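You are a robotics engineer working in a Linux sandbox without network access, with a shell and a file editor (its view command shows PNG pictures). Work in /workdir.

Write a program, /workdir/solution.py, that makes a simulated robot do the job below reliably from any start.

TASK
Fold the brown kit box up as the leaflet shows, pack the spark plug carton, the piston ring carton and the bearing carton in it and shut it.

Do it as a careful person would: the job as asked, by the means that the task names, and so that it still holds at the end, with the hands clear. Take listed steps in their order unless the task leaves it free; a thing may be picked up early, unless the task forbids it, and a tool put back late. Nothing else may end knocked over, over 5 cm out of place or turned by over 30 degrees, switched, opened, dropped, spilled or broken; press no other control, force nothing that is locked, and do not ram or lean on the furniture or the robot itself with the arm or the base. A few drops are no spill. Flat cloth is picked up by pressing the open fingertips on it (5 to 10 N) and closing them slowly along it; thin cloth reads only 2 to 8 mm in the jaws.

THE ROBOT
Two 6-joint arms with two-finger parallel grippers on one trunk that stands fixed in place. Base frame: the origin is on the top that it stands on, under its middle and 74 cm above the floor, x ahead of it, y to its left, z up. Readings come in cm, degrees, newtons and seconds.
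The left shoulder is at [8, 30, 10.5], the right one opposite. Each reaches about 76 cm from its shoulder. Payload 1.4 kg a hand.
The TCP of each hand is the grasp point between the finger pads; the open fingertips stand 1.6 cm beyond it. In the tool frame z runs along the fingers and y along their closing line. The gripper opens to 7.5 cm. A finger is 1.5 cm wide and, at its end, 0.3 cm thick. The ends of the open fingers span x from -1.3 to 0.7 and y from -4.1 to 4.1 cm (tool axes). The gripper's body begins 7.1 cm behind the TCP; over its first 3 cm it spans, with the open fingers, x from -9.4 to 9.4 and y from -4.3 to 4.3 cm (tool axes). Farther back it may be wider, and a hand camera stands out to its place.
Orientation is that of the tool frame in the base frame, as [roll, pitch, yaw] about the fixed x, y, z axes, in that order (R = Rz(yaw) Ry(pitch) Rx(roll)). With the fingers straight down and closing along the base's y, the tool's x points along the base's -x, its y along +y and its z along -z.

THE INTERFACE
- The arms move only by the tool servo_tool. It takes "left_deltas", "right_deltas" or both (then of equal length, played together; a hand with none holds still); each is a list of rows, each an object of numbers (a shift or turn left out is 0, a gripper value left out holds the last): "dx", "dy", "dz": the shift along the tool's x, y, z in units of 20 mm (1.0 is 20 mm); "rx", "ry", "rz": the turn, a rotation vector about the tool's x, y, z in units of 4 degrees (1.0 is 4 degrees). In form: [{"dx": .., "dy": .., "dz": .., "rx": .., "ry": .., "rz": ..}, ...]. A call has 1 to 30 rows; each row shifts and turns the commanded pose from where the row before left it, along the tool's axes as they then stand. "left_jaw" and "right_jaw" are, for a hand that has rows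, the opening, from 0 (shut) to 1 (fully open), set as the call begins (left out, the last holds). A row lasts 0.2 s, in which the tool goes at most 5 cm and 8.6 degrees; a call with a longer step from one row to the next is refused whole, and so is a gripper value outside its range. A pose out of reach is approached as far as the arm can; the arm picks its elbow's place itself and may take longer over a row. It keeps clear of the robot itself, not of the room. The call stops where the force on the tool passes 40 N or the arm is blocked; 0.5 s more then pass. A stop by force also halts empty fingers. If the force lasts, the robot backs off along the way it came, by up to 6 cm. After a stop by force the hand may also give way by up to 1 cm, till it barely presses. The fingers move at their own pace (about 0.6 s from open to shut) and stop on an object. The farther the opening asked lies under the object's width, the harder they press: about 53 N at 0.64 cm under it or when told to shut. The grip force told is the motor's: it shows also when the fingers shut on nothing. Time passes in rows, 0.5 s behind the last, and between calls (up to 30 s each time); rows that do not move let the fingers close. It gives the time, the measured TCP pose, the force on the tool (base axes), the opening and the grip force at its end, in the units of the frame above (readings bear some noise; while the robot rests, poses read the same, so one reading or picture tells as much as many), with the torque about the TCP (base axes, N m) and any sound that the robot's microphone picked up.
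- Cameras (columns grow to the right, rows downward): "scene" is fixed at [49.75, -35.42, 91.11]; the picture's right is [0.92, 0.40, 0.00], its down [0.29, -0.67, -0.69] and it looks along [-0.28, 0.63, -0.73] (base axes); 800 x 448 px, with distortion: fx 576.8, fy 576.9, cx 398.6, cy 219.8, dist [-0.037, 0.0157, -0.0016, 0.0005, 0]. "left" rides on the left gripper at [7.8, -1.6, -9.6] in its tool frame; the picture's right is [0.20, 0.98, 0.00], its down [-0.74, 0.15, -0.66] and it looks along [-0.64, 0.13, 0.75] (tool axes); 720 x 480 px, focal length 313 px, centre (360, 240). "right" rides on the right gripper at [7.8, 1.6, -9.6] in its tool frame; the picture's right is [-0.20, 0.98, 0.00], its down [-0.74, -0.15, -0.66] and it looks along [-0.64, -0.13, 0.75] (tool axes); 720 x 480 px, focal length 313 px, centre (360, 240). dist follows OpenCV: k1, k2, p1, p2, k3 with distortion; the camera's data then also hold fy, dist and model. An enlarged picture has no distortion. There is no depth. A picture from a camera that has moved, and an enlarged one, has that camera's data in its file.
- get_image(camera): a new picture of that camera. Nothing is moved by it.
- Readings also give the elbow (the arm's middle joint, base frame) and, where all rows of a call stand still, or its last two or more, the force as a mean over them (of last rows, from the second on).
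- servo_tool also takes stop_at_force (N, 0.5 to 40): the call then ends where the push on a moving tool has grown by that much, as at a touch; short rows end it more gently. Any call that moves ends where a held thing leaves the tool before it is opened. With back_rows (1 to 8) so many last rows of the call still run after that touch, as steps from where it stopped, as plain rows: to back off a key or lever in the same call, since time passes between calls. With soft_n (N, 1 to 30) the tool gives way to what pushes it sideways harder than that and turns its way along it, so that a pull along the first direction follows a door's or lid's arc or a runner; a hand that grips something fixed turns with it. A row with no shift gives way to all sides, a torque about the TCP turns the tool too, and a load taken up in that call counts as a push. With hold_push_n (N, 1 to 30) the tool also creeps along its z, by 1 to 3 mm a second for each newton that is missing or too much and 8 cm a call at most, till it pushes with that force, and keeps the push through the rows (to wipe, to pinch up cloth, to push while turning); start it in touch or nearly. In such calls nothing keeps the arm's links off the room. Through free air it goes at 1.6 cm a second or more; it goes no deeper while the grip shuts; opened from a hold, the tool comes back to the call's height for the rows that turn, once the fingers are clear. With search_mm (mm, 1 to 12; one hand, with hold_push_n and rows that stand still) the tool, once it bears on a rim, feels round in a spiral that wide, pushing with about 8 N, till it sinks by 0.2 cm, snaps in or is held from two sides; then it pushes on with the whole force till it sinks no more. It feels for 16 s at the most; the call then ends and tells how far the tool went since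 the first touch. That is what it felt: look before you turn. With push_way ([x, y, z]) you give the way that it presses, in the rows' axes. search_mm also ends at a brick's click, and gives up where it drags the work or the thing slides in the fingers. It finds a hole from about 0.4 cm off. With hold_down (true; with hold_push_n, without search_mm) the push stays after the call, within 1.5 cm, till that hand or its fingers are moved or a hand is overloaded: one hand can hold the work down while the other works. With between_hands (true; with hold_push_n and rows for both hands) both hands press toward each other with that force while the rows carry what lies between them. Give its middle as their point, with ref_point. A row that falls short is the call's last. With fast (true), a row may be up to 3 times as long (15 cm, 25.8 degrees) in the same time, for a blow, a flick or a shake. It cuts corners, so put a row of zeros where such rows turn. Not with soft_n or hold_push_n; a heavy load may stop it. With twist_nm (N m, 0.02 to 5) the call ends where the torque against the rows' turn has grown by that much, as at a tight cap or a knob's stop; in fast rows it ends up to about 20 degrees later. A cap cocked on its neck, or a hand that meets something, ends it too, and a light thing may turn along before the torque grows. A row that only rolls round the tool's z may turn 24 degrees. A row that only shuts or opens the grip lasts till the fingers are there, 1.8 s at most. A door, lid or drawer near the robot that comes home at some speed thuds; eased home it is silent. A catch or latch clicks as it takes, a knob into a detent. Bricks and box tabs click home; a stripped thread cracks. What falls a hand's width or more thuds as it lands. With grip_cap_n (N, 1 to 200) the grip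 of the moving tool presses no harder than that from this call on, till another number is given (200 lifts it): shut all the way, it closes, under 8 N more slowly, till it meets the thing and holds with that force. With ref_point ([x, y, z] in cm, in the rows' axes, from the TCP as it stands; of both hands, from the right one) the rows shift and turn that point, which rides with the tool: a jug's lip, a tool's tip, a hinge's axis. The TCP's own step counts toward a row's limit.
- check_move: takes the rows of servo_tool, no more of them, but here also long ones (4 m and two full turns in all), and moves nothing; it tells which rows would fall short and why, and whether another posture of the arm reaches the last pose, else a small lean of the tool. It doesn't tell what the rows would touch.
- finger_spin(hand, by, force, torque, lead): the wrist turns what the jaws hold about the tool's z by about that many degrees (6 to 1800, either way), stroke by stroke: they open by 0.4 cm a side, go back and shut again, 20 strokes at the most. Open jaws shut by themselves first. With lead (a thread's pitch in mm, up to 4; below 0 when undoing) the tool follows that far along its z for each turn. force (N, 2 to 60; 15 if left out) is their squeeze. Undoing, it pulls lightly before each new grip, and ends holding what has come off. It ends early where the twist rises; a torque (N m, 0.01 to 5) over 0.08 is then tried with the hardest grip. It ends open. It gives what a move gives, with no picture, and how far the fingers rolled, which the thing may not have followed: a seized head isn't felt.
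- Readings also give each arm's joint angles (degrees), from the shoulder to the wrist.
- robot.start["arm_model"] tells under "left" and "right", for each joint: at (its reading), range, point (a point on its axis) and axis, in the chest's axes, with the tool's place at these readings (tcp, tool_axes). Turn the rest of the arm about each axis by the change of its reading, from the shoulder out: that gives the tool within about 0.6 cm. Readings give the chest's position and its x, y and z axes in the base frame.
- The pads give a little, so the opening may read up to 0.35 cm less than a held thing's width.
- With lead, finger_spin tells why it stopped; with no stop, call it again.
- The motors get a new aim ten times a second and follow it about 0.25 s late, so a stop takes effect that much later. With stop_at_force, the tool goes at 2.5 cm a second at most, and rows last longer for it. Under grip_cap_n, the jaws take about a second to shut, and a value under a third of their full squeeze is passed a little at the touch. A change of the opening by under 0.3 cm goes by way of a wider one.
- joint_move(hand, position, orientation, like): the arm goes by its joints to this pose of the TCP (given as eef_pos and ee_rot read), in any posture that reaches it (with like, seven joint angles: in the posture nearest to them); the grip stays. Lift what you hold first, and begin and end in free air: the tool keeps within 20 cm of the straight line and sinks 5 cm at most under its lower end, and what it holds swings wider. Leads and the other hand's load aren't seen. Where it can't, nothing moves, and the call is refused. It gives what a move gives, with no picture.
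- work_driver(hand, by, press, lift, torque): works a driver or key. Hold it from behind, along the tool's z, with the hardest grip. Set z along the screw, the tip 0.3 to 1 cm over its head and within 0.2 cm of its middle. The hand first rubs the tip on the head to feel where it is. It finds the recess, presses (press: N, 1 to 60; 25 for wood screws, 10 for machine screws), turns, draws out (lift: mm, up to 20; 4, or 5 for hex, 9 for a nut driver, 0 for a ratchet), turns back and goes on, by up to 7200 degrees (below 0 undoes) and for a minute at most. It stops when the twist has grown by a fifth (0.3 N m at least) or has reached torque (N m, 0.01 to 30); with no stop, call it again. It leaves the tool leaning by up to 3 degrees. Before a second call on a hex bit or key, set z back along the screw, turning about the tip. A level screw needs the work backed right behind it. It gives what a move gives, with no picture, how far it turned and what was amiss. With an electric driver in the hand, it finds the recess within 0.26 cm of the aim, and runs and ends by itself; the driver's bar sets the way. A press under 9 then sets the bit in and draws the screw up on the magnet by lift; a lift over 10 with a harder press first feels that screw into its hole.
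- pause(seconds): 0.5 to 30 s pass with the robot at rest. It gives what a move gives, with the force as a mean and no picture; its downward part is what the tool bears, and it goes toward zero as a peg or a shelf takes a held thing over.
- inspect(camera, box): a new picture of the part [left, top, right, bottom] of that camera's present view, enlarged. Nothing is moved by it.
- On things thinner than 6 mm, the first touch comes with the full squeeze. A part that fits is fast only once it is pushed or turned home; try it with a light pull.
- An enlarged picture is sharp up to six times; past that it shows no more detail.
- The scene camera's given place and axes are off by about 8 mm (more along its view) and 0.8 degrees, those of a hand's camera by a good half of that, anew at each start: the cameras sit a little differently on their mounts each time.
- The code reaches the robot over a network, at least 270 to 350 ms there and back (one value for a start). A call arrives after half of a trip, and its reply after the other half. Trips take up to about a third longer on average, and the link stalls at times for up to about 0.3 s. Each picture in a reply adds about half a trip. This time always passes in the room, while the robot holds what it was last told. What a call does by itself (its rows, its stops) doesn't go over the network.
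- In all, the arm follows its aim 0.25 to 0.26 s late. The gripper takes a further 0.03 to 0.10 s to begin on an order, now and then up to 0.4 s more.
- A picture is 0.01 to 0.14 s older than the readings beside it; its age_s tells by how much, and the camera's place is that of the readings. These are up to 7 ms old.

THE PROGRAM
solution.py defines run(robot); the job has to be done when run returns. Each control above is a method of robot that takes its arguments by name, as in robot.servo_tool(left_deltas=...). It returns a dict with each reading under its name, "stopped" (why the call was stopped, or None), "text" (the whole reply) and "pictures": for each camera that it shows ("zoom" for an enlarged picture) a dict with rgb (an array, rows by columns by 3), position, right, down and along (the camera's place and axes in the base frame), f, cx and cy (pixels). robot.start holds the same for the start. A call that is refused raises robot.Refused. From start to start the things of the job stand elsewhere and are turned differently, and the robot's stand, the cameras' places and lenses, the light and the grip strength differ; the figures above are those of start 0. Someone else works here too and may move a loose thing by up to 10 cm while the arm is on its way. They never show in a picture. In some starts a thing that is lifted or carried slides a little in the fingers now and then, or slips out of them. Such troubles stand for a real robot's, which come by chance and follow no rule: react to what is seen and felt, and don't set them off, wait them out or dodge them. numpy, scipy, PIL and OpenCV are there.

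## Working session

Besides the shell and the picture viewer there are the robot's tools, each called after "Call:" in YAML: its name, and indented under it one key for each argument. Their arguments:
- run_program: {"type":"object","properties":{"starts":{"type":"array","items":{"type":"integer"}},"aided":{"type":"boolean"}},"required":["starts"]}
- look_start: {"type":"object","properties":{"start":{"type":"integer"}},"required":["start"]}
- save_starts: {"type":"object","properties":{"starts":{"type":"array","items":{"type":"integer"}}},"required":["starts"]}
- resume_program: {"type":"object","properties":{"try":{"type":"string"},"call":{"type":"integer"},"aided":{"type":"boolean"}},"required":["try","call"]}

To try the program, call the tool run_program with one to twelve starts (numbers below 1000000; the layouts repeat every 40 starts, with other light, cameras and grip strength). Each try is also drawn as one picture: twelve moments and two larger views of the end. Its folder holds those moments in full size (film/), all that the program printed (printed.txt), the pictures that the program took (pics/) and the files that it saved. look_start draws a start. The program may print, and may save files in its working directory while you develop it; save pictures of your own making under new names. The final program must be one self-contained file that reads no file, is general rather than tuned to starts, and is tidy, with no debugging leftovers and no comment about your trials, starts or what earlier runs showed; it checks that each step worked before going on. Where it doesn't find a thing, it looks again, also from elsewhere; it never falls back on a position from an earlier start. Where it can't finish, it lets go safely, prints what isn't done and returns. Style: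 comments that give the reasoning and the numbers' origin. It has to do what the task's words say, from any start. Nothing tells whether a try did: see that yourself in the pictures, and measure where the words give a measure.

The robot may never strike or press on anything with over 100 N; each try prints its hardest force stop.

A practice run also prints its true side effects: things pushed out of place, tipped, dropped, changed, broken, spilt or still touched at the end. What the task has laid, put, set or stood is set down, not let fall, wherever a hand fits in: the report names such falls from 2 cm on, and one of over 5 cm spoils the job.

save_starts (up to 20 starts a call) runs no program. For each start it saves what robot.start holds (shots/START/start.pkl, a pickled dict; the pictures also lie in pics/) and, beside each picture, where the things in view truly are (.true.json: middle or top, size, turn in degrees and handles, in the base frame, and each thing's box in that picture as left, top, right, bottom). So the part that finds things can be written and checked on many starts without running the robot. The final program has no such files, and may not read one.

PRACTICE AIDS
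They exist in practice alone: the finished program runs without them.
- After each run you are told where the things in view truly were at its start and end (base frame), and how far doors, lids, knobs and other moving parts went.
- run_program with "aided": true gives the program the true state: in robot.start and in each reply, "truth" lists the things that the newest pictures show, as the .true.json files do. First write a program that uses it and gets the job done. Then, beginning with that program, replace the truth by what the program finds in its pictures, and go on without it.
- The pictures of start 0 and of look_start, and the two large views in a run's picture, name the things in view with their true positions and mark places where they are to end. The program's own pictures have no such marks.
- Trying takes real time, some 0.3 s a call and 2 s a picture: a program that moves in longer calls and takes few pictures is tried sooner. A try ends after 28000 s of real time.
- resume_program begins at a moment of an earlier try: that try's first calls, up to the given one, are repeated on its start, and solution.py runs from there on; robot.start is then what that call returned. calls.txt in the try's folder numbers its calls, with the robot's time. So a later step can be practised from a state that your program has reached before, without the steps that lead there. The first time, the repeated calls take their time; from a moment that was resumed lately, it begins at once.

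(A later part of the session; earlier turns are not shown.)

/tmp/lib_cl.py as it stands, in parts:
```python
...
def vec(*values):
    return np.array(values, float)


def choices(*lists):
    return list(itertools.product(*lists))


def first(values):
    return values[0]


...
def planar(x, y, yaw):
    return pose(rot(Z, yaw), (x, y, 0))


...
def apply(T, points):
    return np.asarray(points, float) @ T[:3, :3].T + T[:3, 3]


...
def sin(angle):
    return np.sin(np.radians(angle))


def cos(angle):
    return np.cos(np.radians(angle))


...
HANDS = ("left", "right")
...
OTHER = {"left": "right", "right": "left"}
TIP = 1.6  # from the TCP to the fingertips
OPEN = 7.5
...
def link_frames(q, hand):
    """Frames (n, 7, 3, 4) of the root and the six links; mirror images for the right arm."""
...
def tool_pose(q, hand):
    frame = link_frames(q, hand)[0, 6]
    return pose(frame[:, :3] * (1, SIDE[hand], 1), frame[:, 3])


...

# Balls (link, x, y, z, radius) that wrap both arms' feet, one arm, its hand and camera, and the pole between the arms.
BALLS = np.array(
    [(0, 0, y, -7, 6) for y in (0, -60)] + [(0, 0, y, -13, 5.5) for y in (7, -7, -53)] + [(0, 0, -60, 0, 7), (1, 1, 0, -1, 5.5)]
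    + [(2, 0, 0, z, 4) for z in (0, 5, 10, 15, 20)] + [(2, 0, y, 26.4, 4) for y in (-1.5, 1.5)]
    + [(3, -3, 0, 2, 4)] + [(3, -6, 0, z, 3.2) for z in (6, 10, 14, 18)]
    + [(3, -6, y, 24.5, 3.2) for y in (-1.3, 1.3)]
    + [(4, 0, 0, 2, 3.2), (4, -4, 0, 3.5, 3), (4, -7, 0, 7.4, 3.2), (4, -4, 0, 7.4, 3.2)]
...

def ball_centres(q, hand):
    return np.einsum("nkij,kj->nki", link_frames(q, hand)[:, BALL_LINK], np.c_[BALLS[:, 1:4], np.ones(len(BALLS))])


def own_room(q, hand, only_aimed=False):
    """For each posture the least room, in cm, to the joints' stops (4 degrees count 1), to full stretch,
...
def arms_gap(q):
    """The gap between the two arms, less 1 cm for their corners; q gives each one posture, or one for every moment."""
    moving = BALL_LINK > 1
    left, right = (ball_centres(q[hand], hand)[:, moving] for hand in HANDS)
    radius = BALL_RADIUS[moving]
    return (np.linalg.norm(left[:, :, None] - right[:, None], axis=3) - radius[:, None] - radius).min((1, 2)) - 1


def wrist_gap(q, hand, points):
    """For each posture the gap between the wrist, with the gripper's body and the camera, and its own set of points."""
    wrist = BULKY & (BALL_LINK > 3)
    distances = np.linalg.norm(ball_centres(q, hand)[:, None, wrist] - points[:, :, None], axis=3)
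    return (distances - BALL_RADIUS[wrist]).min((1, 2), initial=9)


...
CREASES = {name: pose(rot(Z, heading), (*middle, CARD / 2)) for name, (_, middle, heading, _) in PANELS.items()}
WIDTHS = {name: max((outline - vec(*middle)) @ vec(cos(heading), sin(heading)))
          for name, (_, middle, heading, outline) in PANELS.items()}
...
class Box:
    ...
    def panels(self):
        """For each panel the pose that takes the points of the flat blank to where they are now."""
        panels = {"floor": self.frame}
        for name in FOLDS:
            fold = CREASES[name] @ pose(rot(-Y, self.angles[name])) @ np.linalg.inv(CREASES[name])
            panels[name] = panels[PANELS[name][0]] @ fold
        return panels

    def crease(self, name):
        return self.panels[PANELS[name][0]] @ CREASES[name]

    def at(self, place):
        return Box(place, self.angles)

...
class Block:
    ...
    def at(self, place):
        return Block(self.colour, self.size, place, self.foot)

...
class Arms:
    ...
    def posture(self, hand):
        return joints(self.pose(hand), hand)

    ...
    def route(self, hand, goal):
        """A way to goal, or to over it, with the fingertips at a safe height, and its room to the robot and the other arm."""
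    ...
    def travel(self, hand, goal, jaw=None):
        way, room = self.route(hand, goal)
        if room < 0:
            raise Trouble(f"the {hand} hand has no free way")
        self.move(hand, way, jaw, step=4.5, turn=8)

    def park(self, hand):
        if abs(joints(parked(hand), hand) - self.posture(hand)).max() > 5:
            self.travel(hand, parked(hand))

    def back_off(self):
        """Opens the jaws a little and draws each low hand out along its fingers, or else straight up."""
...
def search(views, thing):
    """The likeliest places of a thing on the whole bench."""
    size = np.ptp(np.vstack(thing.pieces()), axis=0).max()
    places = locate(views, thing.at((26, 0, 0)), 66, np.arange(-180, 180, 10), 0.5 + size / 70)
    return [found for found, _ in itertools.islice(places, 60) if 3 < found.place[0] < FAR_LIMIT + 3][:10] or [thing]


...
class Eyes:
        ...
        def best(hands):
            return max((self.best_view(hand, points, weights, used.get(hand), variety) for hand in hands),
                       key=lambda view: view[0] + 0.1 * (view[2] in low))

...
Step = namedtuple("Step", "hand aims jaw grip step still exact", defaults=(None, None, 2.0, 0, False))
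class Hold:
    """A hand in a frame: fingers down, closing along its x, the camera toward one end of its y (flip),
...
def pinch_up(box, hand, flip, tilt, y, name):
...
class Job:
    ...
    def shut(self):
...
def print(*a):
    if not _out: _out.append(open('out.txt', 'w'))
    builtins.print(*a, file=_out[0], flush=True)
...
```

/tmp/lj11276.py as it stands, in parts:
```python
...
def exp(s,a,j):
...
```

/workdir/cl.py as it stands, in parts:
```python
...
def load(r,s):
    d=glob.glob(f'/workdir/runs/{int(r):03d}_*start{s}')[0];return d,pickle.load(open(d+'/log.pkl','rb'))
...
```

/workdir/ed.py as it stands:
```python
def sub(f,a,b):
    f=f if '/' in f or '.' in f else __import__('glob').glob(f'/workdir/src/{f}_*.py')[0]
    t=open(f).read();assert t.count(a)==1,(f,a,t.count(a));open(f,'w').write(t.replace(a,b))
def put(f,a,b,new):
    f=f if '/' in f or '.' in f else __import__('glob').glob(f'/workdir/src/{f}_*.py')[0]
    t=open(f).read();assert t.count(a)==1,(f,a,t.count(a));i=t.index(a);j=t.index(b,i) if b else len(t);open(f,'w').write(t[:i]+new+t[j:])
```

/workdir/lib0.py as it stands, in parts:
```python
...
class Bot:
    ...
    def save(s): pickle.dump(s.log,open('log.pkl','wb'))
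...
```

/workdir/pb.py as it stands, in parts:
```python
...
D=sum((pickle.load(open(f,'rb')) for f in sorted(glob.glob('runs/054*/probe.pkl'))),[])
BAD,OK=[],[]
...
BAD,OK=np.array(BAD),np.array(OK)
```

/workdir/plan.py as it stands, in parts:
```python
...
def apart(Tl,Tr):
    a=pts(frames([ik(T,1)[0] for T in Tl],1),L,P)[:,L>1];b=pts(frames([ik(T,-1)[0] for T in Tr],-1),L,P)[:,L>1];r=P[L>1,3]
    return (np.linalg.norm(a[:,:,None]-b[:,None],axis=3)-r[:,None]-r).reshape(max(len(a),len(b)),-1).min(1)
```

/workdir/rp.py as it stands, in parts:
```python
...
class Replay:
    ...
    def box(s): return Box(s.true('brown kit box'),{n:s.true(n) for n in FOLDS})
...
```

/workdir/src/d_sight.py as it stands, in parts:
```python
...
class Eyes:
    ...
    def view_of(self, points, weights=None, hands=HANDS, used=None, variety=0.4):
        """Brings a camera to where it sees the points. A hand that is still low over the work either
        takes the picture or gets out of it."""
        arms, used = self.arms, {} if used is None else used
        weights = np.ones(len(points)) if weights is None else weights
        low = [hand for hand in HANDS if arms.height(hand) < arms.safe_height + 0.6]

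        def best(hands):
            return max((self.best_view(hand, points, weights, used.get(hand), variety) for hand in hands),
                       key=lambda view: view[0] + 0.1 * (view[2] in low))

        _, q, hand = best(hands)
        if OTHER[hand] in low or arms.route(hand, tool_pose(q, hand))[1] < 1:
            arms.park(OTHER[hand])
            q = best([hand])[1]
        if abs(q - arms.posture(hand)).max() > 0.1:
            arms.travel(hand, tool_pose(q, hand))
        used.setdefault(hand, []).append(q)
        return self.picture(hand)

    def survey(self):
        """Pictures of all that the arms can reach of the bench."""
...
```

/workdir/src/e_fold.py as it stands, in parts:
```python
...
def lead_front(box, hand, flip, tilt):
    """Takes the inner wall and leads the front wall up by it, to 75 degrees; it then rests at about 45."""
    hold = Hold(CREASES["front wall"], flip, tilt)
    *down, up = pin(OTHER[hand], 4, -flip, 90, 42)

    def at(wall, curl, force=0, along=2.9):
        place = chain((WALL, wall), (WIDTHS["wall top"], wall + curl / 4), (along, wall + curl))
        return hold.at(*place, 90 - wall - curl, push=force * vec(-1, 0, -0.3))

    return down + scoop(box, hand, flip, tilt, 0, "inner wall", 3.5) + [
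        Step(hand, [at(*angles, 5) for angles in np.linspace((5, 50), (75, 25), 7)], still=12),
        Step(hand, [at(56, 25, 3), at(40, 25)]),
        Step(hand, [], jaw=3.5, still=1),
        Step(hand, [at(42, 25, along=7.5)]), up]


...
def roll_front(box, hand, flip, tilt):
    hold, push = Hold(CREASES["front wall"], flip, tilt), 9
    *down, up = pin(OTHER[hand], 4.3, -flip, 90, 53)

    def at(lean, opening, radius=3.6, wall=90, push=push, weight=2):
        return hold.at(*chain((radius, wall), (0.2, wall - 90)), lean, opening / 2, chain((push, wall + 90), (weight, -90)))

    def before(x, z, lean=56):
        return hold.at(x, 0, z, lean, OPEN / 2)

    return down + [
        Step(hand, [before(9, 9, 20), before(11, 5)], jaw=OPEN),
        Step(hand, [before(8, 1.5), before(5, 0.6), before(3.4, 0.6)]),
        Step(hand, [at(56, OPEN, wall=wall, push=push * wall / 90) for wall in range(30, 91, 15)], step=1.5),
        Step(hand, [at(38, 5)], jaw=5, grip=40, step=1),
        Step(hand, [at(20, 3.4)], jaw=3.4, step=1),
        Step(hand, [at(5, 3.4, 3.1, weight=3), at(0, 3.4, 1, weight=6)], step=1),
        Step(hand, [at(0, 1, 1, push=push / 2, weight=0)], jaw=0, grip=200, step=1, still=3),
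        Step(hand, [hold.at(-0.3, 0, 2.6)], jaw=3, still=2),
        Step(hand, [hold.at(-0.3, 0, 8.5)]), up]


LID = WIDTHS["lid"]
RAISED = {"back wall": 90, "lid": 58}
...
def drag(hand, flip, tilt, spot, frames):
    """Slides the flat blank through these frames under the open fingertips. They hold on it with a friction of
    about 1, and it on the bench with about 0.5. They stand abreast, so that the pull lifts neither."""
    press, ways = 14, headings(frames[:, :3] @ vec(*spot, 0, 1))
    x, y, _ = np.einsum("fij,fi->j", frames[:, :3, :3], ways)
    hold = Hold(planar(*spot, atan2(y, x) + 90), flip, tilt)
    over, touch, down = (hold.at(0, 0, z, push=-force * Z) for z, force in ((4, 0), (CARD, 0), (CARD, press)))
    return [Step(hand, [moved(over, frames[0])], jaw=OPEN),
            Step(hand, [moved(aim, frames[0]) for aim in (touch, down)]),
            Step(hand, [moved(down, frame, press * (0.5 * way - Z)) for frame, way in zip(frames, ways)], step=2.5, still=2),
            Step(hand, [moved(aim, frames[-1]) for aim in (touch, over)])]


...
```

```bash
cd /workdir; cat src/dev.py; grep -n "def scoop" -A22 old/src10/e_fold.py; grep -n "def pinch_up" -A20 old/src10/e_fold.py; grep -n "def lead_front" -A18 old/src10/e_fold.py; cat pb.py; cat ed.py
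```

```text
# ---- development only
import pickle, builtins, time, traceback, base64, types
np.set_printoptions(precision=1, suppress=True, linewidth=200)
P = globals().get('P', {})
_out = []
def print(*a):
    if not _out: _out.append(open('out.txt', 'w'))
    builtins.print(*a, file=_out[0], flush=True)
short = lambda n: ''.join(w[0] for w in n.split()) if n != 'lid' else n
fm = lambda v, d=1: str(np.round(v, d).tolist()).replace(' ', '').replace('.0,', ',').replace('.0]', ']')
class Spy:
    def __init__(s, robot):
        s.r, s.start, s.Refused, s.truth, s.log, s.local, s.fresh, s.looks = robot, robot.start, robot.Refused, {}, [], type(robot).__name__ == 'Sim', {}, []
        s.note('start', robot.start, {})
    n = property(lambda s: len(s.log) - 1 + P.get('call', 0))
    def note(s, name, r, k):
        if 'left_eef_pos' in r: s.last = r
        s.now = {t['name'].replace('brown kit box ', ''): t for t in r.get('truth', [])}; s.truth.update(s.now); s.fresh.update(s.now)
        s.log.append(dict(name=name, read={k: v for k, v in s.last.items() if k not in ('pictures', 'truth', 'text')}, truth=s.now, pics={c: {k: v for k, v in (p or {}).items() if k != 'rgb'} for c, p in r['pictures'].items()}))
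        extra = [l for l in r['text'].split('\n') if l and not l.startswith(('clock', 'left_', 'right_', 'chest', 'left joints', 'right joints', 'stops so'))]
        if extra and name == 'servo_tool': print('  !', s.n, [e[:160] for e in extra])
        return r
    def __getattr__(s, name): return lambda **k: s.note(name, getattr(s.r, name)(**k), k)
    G = np.eye(4)
    def place(s, n): t = s.truth[n]; return place_of(s.G @ planar(*t['centre'][:2], t['yaw']))
    def box(s): return Box(s.place('brown kit box'), {n: s.truth[n]['now'] for n in FOLDS if n in s.truth})
NAMES = dict(black='spares tray', yellow='spark plug carton', blue='piston ring carton', green='bearing carton')
class DevEyes(Eyes):
    def picture(e, hand):
        v = super().picture(hand); v.n = e.s.n; v.read = e.s.log[-1]['read']; v.truth = e.s.now; return v
    def match(e, view, guesses, names, spreads=(0, 12)):
        rec = dict(n=view.n, hand=view.hand, state=e.state.copy(), cov=e.covariance.copy(), guesses=[(g.place, g.angles) for g in guesses], names=list(names), spreads=spreads, read=view.read, grey=view.grey, truth=view.truth, G=e.s.G)
        f = super().match(view, guesses, names, spreads)
        if not e.__dict__.get('quiet'):
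            e.s.looks.append(dict(rec, fit=f and (f.box.place, f.box.angles, f.state))); e.tags.append(view.hand[0] + ('%d/%d' % (100 * f.borne.sum() / f.seen.sum(), f.seen.sum()) + '?' * len(doubtful(f, names)) if f else '-'))
        return f
    def search_box(e, box, views):
        e.quiet = 1; b = super().search_box(box, views); e.quiet = 0; print(e.s.n, 'search', fm(b.place)); return b
    def judge(e, b, tag, names):
        s = e.s; o = [s.n, tag, *e.tags, fm(b.place)]; e.tags = []; bad = False
        if 'brown kit box' in s.fresh:
            t = s.box(); d = b.place - t.place; d[2] = wrap(d[2]); o += ['d' + fm(d)]; bad = np.hypot(*d[:2]) > (1.2 if s.G[0, 3] else 2.5) or abs(d[2]) > 4
            for n in FOLDS:
                if n in s.fresh:
                    m = abs(b.angles[n] - t.angles[n])
                    if n in names or m > 5: o += ['%s=%.0f(%.0f)' % (short(n), b.angles[n], t.angles[n])]
                    bad |= m > (40 if n in ('wall top', 'inner wall') else 14)
            if bad:
                o += ['WRONG']
                if P.get('fix'): b = Box(t.place, {**b.angles, **{n: t.angles[n] for n in FOLDS if n in s.fresh}})
        else: o += ['%s=%.0f' % (short(n), b.angles[n]) for n in names]
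        if tag == 'look' or names or bad: print(*o)
        return b
    def find_box(e, guesses, names=(), count=1):
        e.s.fresh = {}; e.tags = []
        try: b = super().find_box(guesses, names, count)
        except Trouble as t:
            print('LOST', t, *e.tags)
            if not P.get('fix'): raise
            b = guesses[0]
        return e.judge(b, 'look', names)
    def glance(e, hand, box, names=()):
        e.s.fresh = {}; e.tags = []; b = super().glance(hand, box, names)
        if not b: print(e.s.n, 'GLANCE fails')
        return b and (e.judge(b, 'glance', names) if names else b)
class TrueEyes(DevEyes):
    def picture(e, hand):
        e.s.get_image(camera=hand); v = View.__new__(View); v.lens = e.lenses[hand]; v.camera = e.arms.pose(hand) @ v.lens.mount; v.free = v.lens.past_gripper(OPEN); return v
    def find_box(e, guesses, names=(), count=1):
        e.tags = []; used = {}
        for k in range(min(count, 2)): e.view_of(guesses[0].edge_points()[EDGE_CREASE == 0][::5], swung_by(names)[EDGE_PANEL[EDGE_CREASE == 0][::5]] + .15, [HANDS[k]] if count > 1 else HANDS, used)
        b = e.s.box(); print(e.s.n, 'look', fm(b.place), *['%s=%.0f' % (short(n), b.angles[n]) for n in names]); return b
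    def glance(e, hand, box, names=()): return e.s.box()
    def find_all(e):
        e.survey(); return e.s.box(), TRAY.at(e.s.place('spares tray')), {n: c.at(e.s.place(n)) for n, c in CARTONS.items()}
class DevJob(Job):
    def make_room(j, task):
        w = super().make_room(task); script = task.script; f = getattr(script, 'func', script)
        print(j.s.n, '>', f.__name__, short(getattr(script, 'keywords', {}).get('name', '')), *w, 'room %.1f' % script_room(script(j.box.at(ORIGIN), *w), [j.box.frame], j.box.at(ORIGIN).standing(task.outcome))[0]); return w
    def move_box(j, goal): print(j.s.n, 'move box to', fm(goal)); super().move_box(goal)
    def move_tray(j, goal): print(j.s.n, 'move tray to', fm(goal)); super().move_tray(goal)
    def look(j, *a, **k):
        if j.s.local and a and list(a[0].values()) == [24]: j.s.r.fold({n: 22 for n in a[0]}, j.s.r.d.eq_active[-1])
        if 'places' in k: print(j.s.n, 'to', fm(k['places'][-1], 0))
        super().look(*a, **k); j.keep()
    def keep(j):
        e = j.eyes; j.kept[j.s.n] = dict(state=e.state.copy(), cov=e.covariance.astype('f4'), greys=dict(e.greys), lenses={h: vars(l) for h, l in e.lenses.items()}, box=(j.box.place, j.box.angles), tray=j.tray.place, home=j.tray_home, front=j.tray_hand, cartons={n: c.place for n, c in j.cartons.items()}, G=j.s.G, step=j.step)
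_spot, _run = spot, run
def run(robot):
    global spot, sag
    s = Spy(robot); K = P.get('kept') and pickle.loads(base64.b64decode(P['kept']))
    if s.local: sag = lambda q: 0
    a = Arms(s); E = TrueEyes if s.local else DevEyes
    if s.local or K:
        s.start = dict(s.start, pictures={h: dict(rgb=np.zeros((480, 720, 3)), f=313, cx=360, cy=240, position=apply(a.sent[h], (7.8, -1.6 * SIDE[h], -9.6)), **{k: a.sent[h][:3, :3] @ v for k, v in dict(right=(.2 * SIDE[h], .98, 0), down=(-.74, .15 * SIDE[h], -.66), along=(-.64, .13 * SIDE[h], .75)).items()}) for h in HANDS})
    e = E(a); j = DevJob(a, e); e.s = j.s = s; e.tags = []; j.kept = {}
    def spot(view, block, spread, *least):
        n = NAMES[block.colour]; f = block.at(s.place(n)) if s.local else _spot(view, block, spread, *least); d = ''
        if f and n in s.now and not s.local: d = f.place - s.place(n); d[2] = wrap(d[2], 90 if block.colour == 'blue' else 180); d = 'd' + fm(d)
        print(s.n, 'spot', block.colour, fm(f.place) if f else 'NONE', d, *(['z', s.now[n]['centre'][2], s.now[n].get('tilt', '')] if n in s.now else [])); return f
    if K:
        e.believe(K['state'], K['cov'].astype(float) + 1e-6 * np.eye(59)); e.greys = K['greys']; e.first_pictures = {h: [0] * 7 for h in HANDS}
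        for h in HANDS: vars(e.lenses[h]).update(K['lenses'][h])
        j.box, j.tray, j.tray_home, j.tray_hand, s.G = Box(*K['box']), TRAY.at(K['tray']), K['home'], K['front'], K['G']; j.cartons = {n: CARTONS[n].at(p) for n, p in K['cartons'].items()}; j.keep_above([j.box])
    elif P.get('first'):
        j.box, j.tray, j.cartons = e.find_all(); j.tray_hand = 'left' if j.tray.place[1] > j.box.place[1] else 'right'
    try:
        j.step = P.get('first', K['step'] if K else 0)
        if 'exp' in globals(): exp(s, a, j)
        for j.step, (name, step) in list(enumerate(j.steps()))[j.step:P.get('last', 99) + 1]:
            print('==', j.step, name, 'call', s.n, 'clock', round(s.last['clock']))
            try: step()
            except Trouble as t:
                if not P.get('go') or j.step == 0: raise
                print('TROUBLE', t); a.back_off()
            if j.step == 0 and 'brown kit box' in s.truth and not s.local: s.G = j.box.frame @ np.linalg.inv(s.box().frame); print('errors', fm(e.state[:18]), fm(e.state[18:36]))
            if s.local and s.r.__dict__.get('clicked'): s.r.d.eq_active[-3:] = True
        print('DONE')
    except Exception as t:
        print('TROUBLE', t if isinstance(t, Trouble) else '|'.join(l.strip() for l in traceback.format_exc().split('\n') if '^^' not in l)[-330:]); a.back_off()
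    finally:
        if not s.local: pickle.dump(dict(log=s.log, looks=s.looks, kept=j.kept, lenses={h: vars(l) for h, l in e.lenses.items()}, call=P.get('call', 0)), open('log.pkl', 'wb'))
    for h in HANDS:
        with suppress(Trouble): a.park(h)
    s.get_image(camera='scene')
    print('END clock', round(s.last['clock']), *['%s=%.0f' % (short(k), t['now']) for k, t in s.truth.items() if 'now' in t])
94:def scoop(box, hand, flip, tilt, y, name):
95-    hold, opening, lean = Hold(CREASES[name], flip, tilt), 3.0, 36
96-    edge, _, high = apply(np.linalg.inv(CREASES[name]) @ box.panels[name] @ CREASES[name], WIDTHS[name] * X)
97-    depth = min(2.8, high / cos(lean))
98-    x, z = edge - depth * sin(lean) - 0.5, high - depth * cos(lean) - 0.1
99-    return [Step(hand, [hold.at(edge + 1.2, y, max(4, high + 1), lean, opening / 2)], jaw=opening),
100-            Step(hand, [hold.at(edge + 1.2, y, z, lean, opening / 2), hold.at(x, y, z, lean, opening / 2)], step=1.5),
101-            Step(hand, [hold.at(x - 0.5, y, z + 0.5, lean)], jaw=0, grip=35, step=0.4, still=3)]
102-
103-
104-def grip_wall(box, hand, flip, tilt, y, name):
105-    hold, angle = Hold(box.crease(name), flip, tilt), box.angles[name]
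106-    return [Step(hand, [hold.along(angle, WIDTHS[name] + 2.5, y)], jaw=3.5),
107-            Step(hand, [hold.along(angle + 3, 2.3, y)]),
108-            Step(hand, [], jaw=0, grip=45, still=3)]
109-
110-
111-def crease_over(box, hand, flip, tilt, y, name, top):
112-    hold, angle, width = Hold(box.crease(name), flip, tilt), box.angles[name], WIDTHS[name]
113-    taking, rest = (scoop if angle < 45 else grip_wall)(box, hand, flip, tilt, y, name), 0.68 * top - 17
114-    return taking + [
115-        Step(hand, [hold.along(a, 2.3, y, push=vec(1, 0, min(0, 80 - a) / 12))
116-                    for a in np.linspace(max(54, angle), top, 10)], still=24),
78:def pinch_up(box, hand, flip, tilt, y, name):
79-    hold, press = Hold(box.crease(name), flip, tilt), 28
80-    x = -1.5
81-    width = WIDTHS[name] * cos(box.angles[name]) - x - 0.2
82-
83-    def pressed(opening):
84-        return hold.at(x, y, 0.05, 3, -opening / 2, -press * Z)._replace(point=vec(0, -0.2 * opening * flip, TIP))
85-
86-    return [Step(hand, [hold.at(x, y, 3.5, 3, -OPEN / 2)], jaw=OPEN),
87-            Step(hand, [hold.at(x, y, 0.2, 3, -OPEN / 2), pressed(OPEN)], step=1, still=1),
88-            Step(hand, [pressed(width)], jaw=0, grip=15, still=6),
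89-            Step(hand, [hold.at(x, y, 0.05, -lean, -width / 2, -press * Z) for lean in range(0, 41, 8)], step=1),
90-            Step(hand, [hold.at(x, y, 0.2, -30, -OPEN / 2)], jaw=OPEN, still=1),
91-            Step(hand, [hold.at(x, y, 4, -15, -OPEN / 2)])]
92-
93-
94-def scoop(box, hand, flip, tilt, y, name):
95-    hold, opening, lean = Hold(CREASES[name], flip, tilt), 3.0, 36
96-    edge, _, high = apply(np.linalg.inv(CREASES[name]) @ box.panels[name] @ CREASES[name], WIDTHS[name] * X)
97-    depth = min(2.8, high / cos(lean))
98-    x, z = edge - depth * sin(lean) - 0.5, high - depth * cos(lean) - 0.1
158:def lead_front(box, hand, flip, tilt):
159-    """Takes the inner wall and leads the front wall up by it, to 75 degrees; it then rests at about 45."""
160-    hold = Hold(CREASES["front wall"], flip, tilt)
161-    *down, up = pin(OTHER[hand], 4, -flip, 90, 42)
162-
163-    def at(wall, curl, force=0, along=2.9):
164-        place = chain((WALL, wall), (WIDTHS["wall top"], wall + curl / 4), (along, wall + curl))
165-        return hold.at(*place, 90 - wall - curl, push=force * vec(-1, 0, -0.3))
166-
167-    return down + scoop(box, hand, flip, tilt, 0, "inner wall") + [
168-        Step(hand, [at(*angles, 5) for angles in np.linspace((5, 50), (75, 25), 7)], still=12),
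169-        Step(hand, [at(56, 25, 3), at(40, 25)]),
170-        Step(hand, [], jaw=3.5, still=1),
171-        Step(hand, [at(42, 25, along=7.5)]), up]
172-
173-
174-def crease_top(box, hand, flip, tilt, y):
175-    """The wall top is too narrow to fold by itself, so the jaws clamp it together with the inner wall, their tips
176-    at its crease. They turn to 138 degrees, pressing the front wall down; the crease then rests at about 60."""
from rp import *
D=sum((pickle.load(open(f,'rb')) for f in sorted(glob.glob('runs/054*/probe.pkl'))),[])
BAD,OK=[],[]
for h,q,t in D:
    m=re.search(r'\(row (\d+): ([^;]*)',t)
    k=int(m[1])-1 if m else len(q)
    OK+=list(q[5:k])
    if m and 'body' in m[2] or m and 'itself' in m[2]: BAD.append(q[k])
    elif m: print(m[2])
BAD,OK=np.array(BAD),np.array(OK)
def sub(f,a,b):
    f=f if '/' in f or '.' in f else __import__('glob').glob(f'/workdir/src/{f}_*.py')[0]
    t=open(f).read();assert t.count(a)==1,(f,a,t.count(a));open(f,'w').write(t.replace(a,b))
def put(f,a,b,new):
    f=f if '/' in f or '.' in f else __import__('glob').glob(f'/workdir/src/{f}_*.py')[0]
    t=open(f).read();assert t.count(a)==1,(f,a,t.count(a));i=t.index(a);j=t.index(b,i) if b else len(t);open(f,'w').write(t[:i]+new+t[j:])
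```

```bash
cd /workdir; cat x/probe.py; cat rp.py | head -60; python3 -c "
from pb import *
print(len(D),len(BAD),len(OK))
print(D[0][2][:600])
import collections
print(collections.Counter(re.search(r'\(row (\d+): ([^;]*)',t)[2][:80] if re.search(r'\(row (\d+): ([^;]*)',t) else None for h,q,t in D))
" | tail -8
```

```text
def run(robot):
    a=Arms(robot);rng=np.random.default_rng(int(abs(robot.start['left_eef_pos'][2])*1000));D=[]
    def check(h,qs):
        rows=[];last=a.sent[h]
        for q in qs:
            g=tool_pose(q,h);rows.append(dict(zip(("dx","dy","dz","rx","ry","rz"),map(float,(*last[:3,:3].T@(g-last)[:3,3]/2,*turn_vector(last,g)/4)))));last=g
        try: t=robot.check_move(**{h+'_deltas':rows})['text']
        except robot.Refused as r: t='REFUSED '+str(r)
        D.append((h,np.array(qs),t))
    n=0
    while n<260:
        h=HANDS[n%2];q0=a.aim[h]
        low=n%4<2
        T=Hold(planar(rng.uniform(0,22),SIDE[h]*rng.uniform(-28,58),rng.uniform(-180,180)),1,rng.normal(0,12 if low else 25)).at(0,0,0,rng.normal(0,15 if low else 30)).pose
        zs=np.linspace(9,-8 if low else -1,18)
        qs=np.array([joints(pose(place=z*Z)@T,h) for z in zs])
        if np.minimum(qs-JOINT_MIN,JOINT_MAX-qs).min()<2 or qs[:,2].min()<30: continue
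        lead=np.linspace(q0,qs[0],9)[1:-1]
        if own_room(np.vstack([lead,qs[:1]]),h,True).min()<1.5: continue
        if not low and own_room(qs,h,True).min()>3: continue
        check(h,np.vstack([lead,qs]));n+=1
    pickle.dump(D,open('probe.pkl','wb'))
from cl import *
globals().update({k:v for k,v in lib().items() if not k.startswith('__') and k!='print'})
class Replay:
    def __init__(s,r,st):
        s.d,L=load(r,st);s.L=L;s.c0=L['call'];fs=sorted(f for f in glob.glob(s.d+'/pics/*.png') if 'scene' not in f and '/000_' not in f)
        fs.sort(key=lambda f:int(f.split('/')[-1].split('_')[0]))
        s.ns=[n+s.c0 for n,e in enumerate(L['log']) if n and e['pics'] and 'scene' not in e['pics']];s.file=dict(zip(s.ns,fs[-len(s.ns):]))
        s.start=dict(L['log'][0]['read'],pictures={h:dict(rgb=np.zeros((480,720,3)),f=313,cx=360,cy=240,position=(0,0,0),right=X,down=Y,along=Z) for h in HANDS})
        s.a=Arms(s);s.e=Eyes(s.a);s.e.first_pictures={h:[0]*7 for h in HANDS}
        for h in HANDS: vars(s.e.lenses[h]).update(L['lenses'][h])
    def get_image(s,camera): return dict(pictures={camera:dict(s.E['pics'][camera],rgb=cv2.imread(s.file[s.n])[...,::-1])})
    def view(s,n):
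        s.n=n;s.E=s.L['log'][n-s.c0];h=list(s.E['pics'])[0];s.a.reply=s.E['read'];s.truth=s.E['truth']
        s.k=k=min((k for k in s.L['looks'] if k['hand']==h),key=lambda k:abs(k['n']-n)+(99 if k['n']<22 and n<14 else 0));s.e.believe(k['state'].copy(),k['cov'].copy());s.e.greys[h]=k['grey']
        return s.e.picture(h)
    def true(s,name):
        for e in s.L['log'][s.n-s.c0::-1]+s.L['log']:
            if name in e['truth']: t=e['truth'][name];return t['now'] if name in FOLDS else place_of(s.k['G']@planar(*t['centre'][:2],t['yaw']))
    def box(s): return Box(s.true('brown kit box'),{n:s.true(n) for n in FOLDS})
def draw(v,b,tag=''):
    im=np.ascontiguousarray(v.rgb[...,::-1].astype('u1'))
    if b:
        *_,px,n=v.edges_of(b)
        if len(px):
            off,c=v.nearest_edges(px,n,3)
            for p,k in zip(px,c*(abs(off)<2.1)): cv2.circle(im,p.round().astype(int).tolist(),2,(0,200,0) if k>.5 else (0,0,255),-1)
    cv2.putText(im,tag,(5,470),0,1,(0,255,255),2);return im
def show(ims,cols=3,sc=.6):
    ims=ims+[ims[0]*0]*(-len(ims)%cols);cv2.imwrite('/workdir/v/a.png',cv2.resize(np.vstack([np.hstack(ims[i:i+cols]) for i in range(0,len(ims),cols)]),None,fx=sc,fy=sc,interpolation=cv2.INTER_AREA))
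if __name__=='__main__':
    ims=[]
    for a in sys.argv[1:]:
        r,st,*ns=a.split(':');R=Replay(r,st)
        for n in ns: n=min(m for m in R.ns if m>=int(n));ims.append(draw(R.view(n),None,f'{st}:{n}'))
    show(ims,min(3,len(ims)))
the arm would meet the other arm
the arm would meet the other arm
the arm would meet the other arm
the arm would meet the other arm
the arm would meet the other arm
780 198 13618
every row is in reach
Counter({None: 571, "the arm would meet the robot's body": 198, 'the arm would meet the other arm': 11})
```

```bash
cd /workdir; cat > pf.py <<'E'
import io,contextlib
with contextlib.redirect_stdout(io.StringIO()):
    from pb import *
from scipy.optimize import minimize
BAD=np.vstack([BAD,[[79,39,75,53,92,-3],[57,-13,133,70,79,56],[51,-20,145,56,88,87]]])
OK=OK[own_room(OK,'left',True)<7]
print(len(OK))
B0=np.vstack([BALLS,[(6,0,y,0,1) for y in (-3.8,3.8)],[(6,-1,y,-2.7,1.5) for y in (-4,4)],[(0,4,0,-7,4),(0,-6,-15,-8,3),(0,-6,-45,-8,3)]])
L=B0[:,0].astype(int)
I,J=np.nonzero((L[:,None]>=5)&(L<=2)|(L[:,None]>=2)&(B0[:,2]<-14))
Q=np.vstack([BAD,OK]);y=np.r_[np.ones(len(BAD)),-np.ones(len(OK))]
F=link_frames(Q,'left')[:,L]
def gaps(B):
    c=np.einsum('nkij,kj->nki',F,np.c_[B[:,:3],np.ones(len(B))]);d=c[:,I]-c[:,J];n=np.linalg.norm(d,axis=2);return n-B[I,3]-B[J,3],d/n[...,None]
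def f(x):
    B=x.reshape(-1,4);g,u=gaps(B);k=g.argmin(1);r=np.arange(len(g));m=g[r,k];u=u[r,k]
    w=np.where(y>0,3,1);z=y*m/.3;l=(w*np.logaddexp(0,z)).sum();dm=w*y/.3/(1+np.exp(-z))
    G=np.zeros_like(B)
    np.add.at(G[:,:3],I[k],dm[:,None]*np.einsum('nij,ni->nj',F[r,I[k],:,:3],u));np.add.at(G[:,:3],J[k],-dm[:,None]*np.einsum('nij,ni->nj',F[r,J[k],:,:3],u))
    np.add.at(G[:,3],I[k],-dm);np.add.at(G[:,3],J[k],-dm)
    d=B-B0[:,1:];s=np.sqrt(d*d+.04);return l+3*s.sum(),(G+3*d/s).ravel()
x=minimize(f,B0[:,1:].ravel(),jac=True,method='L-BFGS-B',options=dict(maxiter=150)).x;B=x.reshape(-1,4)
for T in (B0[:,1:],B):
    g=gaps(T)[0];m=g.min(1);print('bad',np.percentile(m[y>0],(5,25,50,75,90,95,100)).round(1),'ok',np.percentile(m[y<0],(0,1,3,10)).round(1),m[y>0][-3:])
k=g.argmin(1)[y>0]
for i in range(len(B)):
    n=np.sum(I[k]==i)+np.sum(J[k]==i)
    if abs(B[i]-B0[i,1:]).max()>.3 or n>3: print(i,B0[i],B[i].round(1),n)
print(Counter(zip(I[k].tolist(),J[k].tolist())).most_common(20))
np.save('balls.npy',np.c_[L,B])
E
time python3 pf.py
```

```text
12163
bad [-1.1  0.1  1.   1.9  2.6  3.1  5.4] ok [-4.1 -0.6  0.1  1.2] [3.8 4.  1.7]
bad [-1.1 -0.5 -0.2  0.1  0.3  0.4  2.1] ok [-1.1  0.   0.4  1.1] [2.1 0.8 0.6]
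2 [  0.    0.    7.  -13.    5.5] [ 0.4  7.  -7.7  4.9] 56
3 [  0.    0.   -7.  -13.    5.5] [ 0.2 -7.5 -7.4  4.5] 43
4 [  0.    0.  -53.  -13.    5.5] [ -1.8 -52.9 -11.3   5.7] 2
5 [  0.   0. -60.   0.   7.] [  0.2 -56.   -7.7   6.6] 14
6 [ 1.   1.   0.  -1.   5.5] [ 0.9  0.1 -0.3  6. ] 59
28 [ 6.  -7.5 -2.3 -8.6  2.3] [-6.9 -4.1 -6.6  2.5] 30
29 [ 6.  -7.5  2.3 -8.6  2.3] [-7.5  4.2 -6.5  2.3] 13
33 [ 6.  -0.5  2.3 -8.6  2.3] [-0.5  2.2 -8.7  2.1] 5
34 [  6.    8.5  -2.  -11.    2.6] [  8.6  -1.9 -10.9   1.1] 42
35 [  6.    4.   -1.  -12.    1.5] [  3.9  -1.1 -11.9   1. ] 0
36 [ 6.  -2.5 -4.  -5.5  2.2] [-2.5 -3.7 -5.4  1.8] 0
37 [ 6.  -2.5  4.  -5.5  2.2] [-2.7  3.9 -5.5  2.1] 8
38 [6. 0. 0. 0. 1.] [-1.4 -0.   0.7  0.4] 2
40 [  0.   -6.  -30.   -6.5   4.5] [ -5.7 -30.2  -6.6   5.1] 20
41 [  0.   -6.  -30.   -2.5   4.5] [ -6.1 -30.3  -2.4   4. ] 5
52 [ 6.   0.  -3.8  0.   1. ] [-0.6 -3.8 -0.1  1.1] 26
53 [6.  0.  3.8 0.  1. ] [-0.8  3.8 -0.4  1.1] 27
54 [ 6.  -1.  -4.  -2.7  1.5] [-0.8 -4.5 -4.1  1.6] 20
55 [ 6.  -1.   4.  -2.7  1.5] [-0.3  4.7 -4.8  1.4] 28
56 [ 0.  4.  0. -7.  4.] [ 3.5  0.  -7.   3.4] 0
57 [  0.  -6. -15.  -8.   3.] [ -6.1 -15.   -8.1  -0.5] 0
58 [  0.  -6. -45.  -8.   3.] [ -6.1 -45.3  -8.    2.2] 2
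[((34, 6), 21), ((55, 2), 12), ((53, 3), 12), ((34, 2), 10), ((53, 2), 9), ((55, 6), 9), ((28, 6), 9), ((34, 3), 8), ((54, 2), 7), ((28, 40), 7), ((52, 2), 7), ((54, 6), 6), ((55, 3), 6), ((52, 5), 6), ((29, 6), 5), ((54, 3), 5), ((52, 40), 4), ((28, 3), 4), ((28, 5), 4), ((37, 6), 4)]
real	1m50.557s
user	1m24.306s
sys	0m40.380s
```

```bash
cd /workdir; cat > pg.py <<'E'
import io,contextlib
with contextlib.redirect_stdout(io.StringIO()):
    from pb import *
q0=vec(.5,25.5,75,80,90,0)
B=np.load('balls.npy');L=B[:,0].astype(int);m=L>1
def cen(q,h): return np.einsum('kij,kj->ki',link_frames(q,h)[0,L],np.c_[B[:,1:4],np.ones(len(B))])
for h,q,t in D:
    r=re.search(r'\(row (\d+): ([^;]*)',t)
    if r and 'other' in r[2]:
        k=int(r[1])-1
        g=np.linalg.norm(cen(q[k],h)[m][:,None]-cen(q0,OTHER[h])[L>0],axis=2)-B[m,4][:,None]-B[L>0,4];i,j=np.unravel_index(g.argmin(),g.shape)
        print(h,q[k].round(),arms_gap({h:q[k],OTHER[h]:q0}).round(1),own_room(q[k],h,True).round(1),g.min().round(1),B[m][i].round(1),B[L>0][j].round(1))
E
python3 pg.py
```

```text
right [88. 41. 55. 65. 85. 46.] [1.] [1.5] 1.5 [ 6.  -6.9 -4.1 -6.6  2.5] [ 2. -0.  0.  5.  4.]
right [79. 33. 71. 43. 89. 39.] [0.5] [2.4] -0.4 [ 6.  -6.9 -4.1 -6.6  2.5] [ 2. -0. -0. 10.  4.]
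left [ 81.  30.  79.  29.  84. -48.] [0.1] [3.6] -0.9 [ 6.  -7.5  4.2 -6.5  2.3] [ 2. -0. -0. 10.  4.]
left [ 82.  30.  77.  39.  72. -46.] [1.3] [2.1] -0.3 [ 6.  -7.5  4.2 -6.5  2.3] [ 2. -0. -0. 10.  4.]
left [76. 44. 54. 53. 87. 73.] [-1.5] [1.6] -0.9 [ 6.  -0.8 -4.5 -4.1  1.6] [ 2. -0. -0. 10.  4.]
left [73. 33. 78. 22. 74. 11.] [0.7] [3.8] -0.1 [ 6.  -6.9 -4.1 -6.6  2.5] [ 2. -0. -0. 15.  4.]
right [ 76.  37.  76.  54.  61. 101.] [2.4] [1.9] 0.2 [ 6.  -0.6 -3.8 -0.1  1.1] [ 1.   0.9  0.1 -0.3  6. ]
right [ 79.  40.  65.  55.  64. -86.] [-0.1] [1.6] 0.5 [ 6.  -7.5  4.2 -6.5  2.3] [ 2. -0.  0.  5.  4.]
right [ 85.  40.  63.  63. 103.  99.] [0.4] [0.8] -0.0 [ 6.  -0.8 -4.5 -4.1  1.6] [ 1.   0.9  0.1 -0.3  6. ]
left [75. 46. 46. 71. 89. 47.] [-0.5] [2.] 0.5 [ 4.  -7.   0.   7.4  3.2] [ 2.   0.  -1.5 26.4  4. ]
right [72. 44. 57. 52. 86. 97.] [-2.5] [2.7] 0.1 [  6.    8.6  -1.9 -10.9   1.1] [ 2. -0. -0. 10.  4.]
```

```bash
cd /workdir; rm -rf old/src11; cp -r src old/src11; cat > e1.py <<'E'
from ed import *
put('a','# Balls (link','def ball_centres','''# Balls (link, x, y, z, radius) that wrap both arms' feet, the pole between them, one arm, its hand and camera
# and, last, its open fingers. Their sizes are fitted to where check_move says that the arm meets the robot.
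BALLS = np.array(
    [(0, 0, y + aside, -7.3, 4.7 if aside else 6) for y, aside in choices((0, -60), (0, 7.3, -7.3))]
    + [(0, -6, -30, z - 10.5, 5 if z < 9 else 2.5) for z in range(4, 50, 4)] + [(0, 0, -60, 0, 7), (1, 1, 0, -0.3, 6)]
    + [(2, 0, 0, z, 4) for z in (0, 5, 10, 15, 20)] + [(2, 0, y, 26.4, 4) for y in (-1.5, 1.5)]
    + [(3, -3, 0, 2, 4)] + [(3, -6, 0, z, 3.2) for z in (6, 10, 14, 18)]
    + [(3, -6, y, 24.5, 3.2) for y in (-1.3, 1.3)]
    + [(4, 0, 0, 2, 3.2), (4, -4, 0, 3.5, 3), (4, -7, 0, 7.4, 3.2), (4, -4, 0, 7.4, 3.2)]
    + [(5, 0, 0, 0, 3.3), (5, 0, 0, 3, 3.2), (6, -4.4, 0, -11, 3.4)]
    + [(6, x, y, -8.6, 2.3) for x in (-7.5, -4, -0.5) for y in (-2.3, 2.3)]
    + [(6, 8.5, -2, -11, 2.1), (6, 4, -1, -12, 1.5)]
    + [(6, -2.5, y, -5.5, 2.2) for y in (-4, 4)] + [(6, 0, 0, 0, 1)]
    + [(6, x, y * side, z, radius) for side in (-1, 1)
       for x, y, z, radius in ((-0.7, 3.8, -0.2, 1.1), (-0.6, 4.6, -4.4, 1.5), (-7.2, 4.1, -6.5, 2.4))], float)
BALL_LINK, BALL_RADIUS = BALLS[:, 0].astype(int), BALLS[:, 4]
SPREAD = np.arange(len(BALLS)) >= len(BALLS) - 6
BULKY = (BALL_LINK > 2) & ((BALL_LINK < 6) | (BALLS[:, 3] < -7))  # from the forearm to the fingers' roots
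OWN_PAIRS = np.nonzero((BALL_LINK[:, None] >= 5) & (BALL_LINK <= 2) | (BALL_LINK[:, None] >= 2) & (BALLS[:, 2] < -20))
# Where the hands work close together, their scripts keep the fingers apart.
ARM_PAIRS = np.nonzero((np.minimum.outer(BALL_LINK, BALL_LINK) > 1)
                       & ~((np.minimum.outer(BALL_LINK, BALL_LINK) > 3) & (SPREAD | SPREAD[:, None])))


''')
put('a','    moving = BALL_LINK > 1\n','def wrist_gap','''    (left, right), (i, j) = (ball_centres(q[hand], hand) for hand in HANDS), ARM_PAIRS
    return (np.linalg.norm(left[:, i] - right[:, j], axis=2) - BALL_RADIUS[i] - BALL_RADIUS[j]).min(1) - 1


''')
E
python3 e1.py; cat > pg.py <<'E'
import io,contextlib
with contextlib.redirect_stdout(io.StringIO()):
    from pb import *
print(np.percentile(own_room(BAD,'left',True),(5,25,50,75,90,95,100)),np.percentile(own_room(OK,'left',True),(0,1,3,10)),own_room(vec([79,39,75,53,92,-3],[57,-13,133,70,79,56],[51,-20,145,56,88,87]),'left',True))
E
python3 pg.py; cat cl.py | head -30
```

```text
[-1.9 -1.  -0.5 -0.1  0.2  0.3  0.8] [-2.3 -0.6 -0.1  0.7] [2.2 0.5 0.5]
import sys,pickle,glob,runpy,numpy as np,subprocess
def lib():
    subprocess.run(['/workdir/mk','','/dev/null','/tmp/lib_cl.py']);return runpy.run_path('/tmp/lib_cl.py')
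def load(r,s):
    d=glob.glob(f'/workdir/runs/{int(r):03d}_*start{s}')[0];return d,pickle.load(open(d+'/log.pkl','rb'))
if __name__=='__main__':
    globals().update({k:v for k,v in lib().items() if not k.startswith('__') and k!='print'})
    for a in sys.argv[1:]:
        r,s,lo,hi=a.split(':')[:4];d,L=load(r,s);print(a);c0=L['call']
        for n in range(int(lo),int(hi)+1):
            e=L['log'][n-c0];p=L['log'][n-c0-1]
            if e['name']!='servo_tool': continue
            K=L['kept'][max([k for k in L['kept'] if k<n] or [min(L['kept'])])];F=np.linalg.inv(planar(*K['box'][0]))
            for h in HANDS:
                R=e['read']
                if np.abs(np.subtract(R[h+'_eef_pos'],p['read'][h+'_eef_pos'])).max()<.02 and abs(R[h+'_opening']-p['read'][h+'_opening'])<.05 and np.linalg.norm(np.subtract(R[h+'_contact_force'],p['read'][h+'_contact_force']))<6: continue
                q=joints(pose(Rotation.from_euler('xyz',R[h+'_ee_rot'],degrees=True).as_matrix(),R[h+'_eef_pos']),h);T=F@true_pose(q,K['state'][ARM[h]],h);o=R[h+'_opening']
                print(' ',n,h[0],fm(apply(T,[(0,-o/2,TIP),(0,o/2,TIP)] if o>1 else (0,0,TIP)),2),'z',fm(T[:3,2],2),'o',o,'F',fm(F[:3,:3]@R[h+'_contact_force'],0),'q',fm(q,0))
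```

```bash
cd /workdir; cat > e1.py <<'E'
from ed import *
put('e','def pinch_up','def grip_wall','''def pinch_up(box, hand, flip, tilt, y, name):
    """Lifts a flat panel to about 22 degrees. One fingertip pins the card 1.5 cm inside the crease, the other
    comes along the bench to the panel's cut edge and takes it up as the hand tips inward about the first.
    The jaws shut gently at first, since a hard pressed tip that slides fast on the bench jolts the arm."""
    hold, x, press = Hold(box.crease(name), flip, tilt), -1.5, 28
    width = WIDTHS[name] * cos(box.angles[name]) - x - 0.2

    def pressed(opening, force, outer_share):
        aim = hold.at(x, y, 0.05, 3, -opening / 2, -force * Z)
        return aim._replace(point=vec(0, (outer_share - 0.5) * opening * flip, TIP))

    return [Step(hand, [hold.at(x, y, 3.5, 3, -OPEN / 2)], jaw=OPEN),
            Step(hand, [hold.at(x, y, 0.2, 3, -OPEN / 2), pressed(OPEN, 18, 0.35)], step=1, still=1),
            Step(hand, [pressed(width, 18, 0.35)], jaw=0, grip=7, still=8),
            Step(hand, [pressed(width, press, 0.3)], step=1),
            Step(hand, [], jaw=0, grip=15, still=2),
            Step(hand, [hold.at(x, y, 0.05, -lean, -width / 2, -press * Z) for lean in range(0, 41, 8)], step=1),
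            Step(hand, [hold.at(x, y, 0.2, -30, -OPEN / 2)], jaw=OPEN, still=1),
            Step(hand, [hold.at(x, y, 4, -15, -OPEN / 2)])]


def scoop(box, hand, flip, tilt, y, name):
    """Takes hold of a panel that is only just lifted. The outer finger goes deep under its edge,
    clear of the bench, and wedges it up as the jaws shut."""
    hold, opening, lean = Hold(CREASES[name], flip, tilt), 3.0, 36
    edge, _, high = apply(np.linalg.inv(CREASES[name]) @ box.panels[name] @ CREASES[name], WIDTHS[name] * X)
    depth = min(2.8, high / cos(lean))
    x, z = edge - depth * sin(lean) - 0.5, high - depth * cos(lean) - 0.1

    def at(x, z):
        return hold.at(x, y, max(z, 0.4), lean, opening / 2)

    return [Step(hand, [at(edge + 1.2, max(4, high + 1))], jaw=opening),
            Step(hand, [at(edge + 1.2, z)], step=1.5, exact=True),
            Step(hand, [at(x, z)], step=0.6),
            Step(hand, [hold.at(x - 0.5, y, z + 0.5, lean)], jaw=0, grip=35, step=0.4, still=3)]


''')
sub('e','"inner wall", 3.5)','"inner wall")')
put('e','        Step(hand, [at(5, 3.4, 3.1, weight=3)','LID = WIDTHS','''        Step(hand, [at(5, 3.4, 3.1, weight=3), at(0, 3.4, 1.2, weight=6)], step=1),
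        Step(hand, [at(0, 1, 1.2, push=push / 2, weight=0)], jaw=0, grip=200, step=1, still=3),
        Step(hand, [at(0, 1, 0.5, push=push / 2, weight=24)], grip=9, step=0.6, still=3),
        Step(hand, [at(0, 1, 0.5, push=push / 2)], step=1),
        Step(hand, [hold.at(-0.3, 0, 1.2)], jaw=3, grip=40, still=2),
        Step(hand, [hold.at(-0.3, 0, 8.5)]), up]


def press_top(box, hand, flip, tilt, x):
    """Pushes tabs home that only stand over their slots."""
    hold = Hold(planar(x, -6.4, 0), flip, tilt)
    return [Step(hand, [hold.at(0, 0, 7.5)], jaw=0, exact=True),
            Step(hand, [hold.at(0, 0, 5.6), hold.at(0, 0, 5.6, push=-26 * Z)], step=0.5, still=4),
            Step(hand, [hold.at(0, 0, 5.6), hold.at(0, 0, 8.5)])]


''')
sub('e','for frame, way in zip(frames, ways)], step=2.5, still=2)','for frame, way in zip(frames, ways)], step=1.5, still=2)')
put('d','        if OTHER[hand] in low or','        used.setdefault','''        try:
            if OTHER[hand] in low or arms.route(hand, tool_pose(q, hand))[1] < 1:
                arms.park(OTHER[hand])
                q = best([hand])[1]
            if abs(q - arms.posture(hand)).max() > 0.1:
                arms.travel(hand, tool_pose(q, hand))
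        except Trouble:
            arms.back_off()
''')
E
python3 e1.py; python3 rp.py 53:14:32:34:48 53:7:925:930 53:24:1045 53:35:1241:1395 53:14:644
```

```text
(no output)
```

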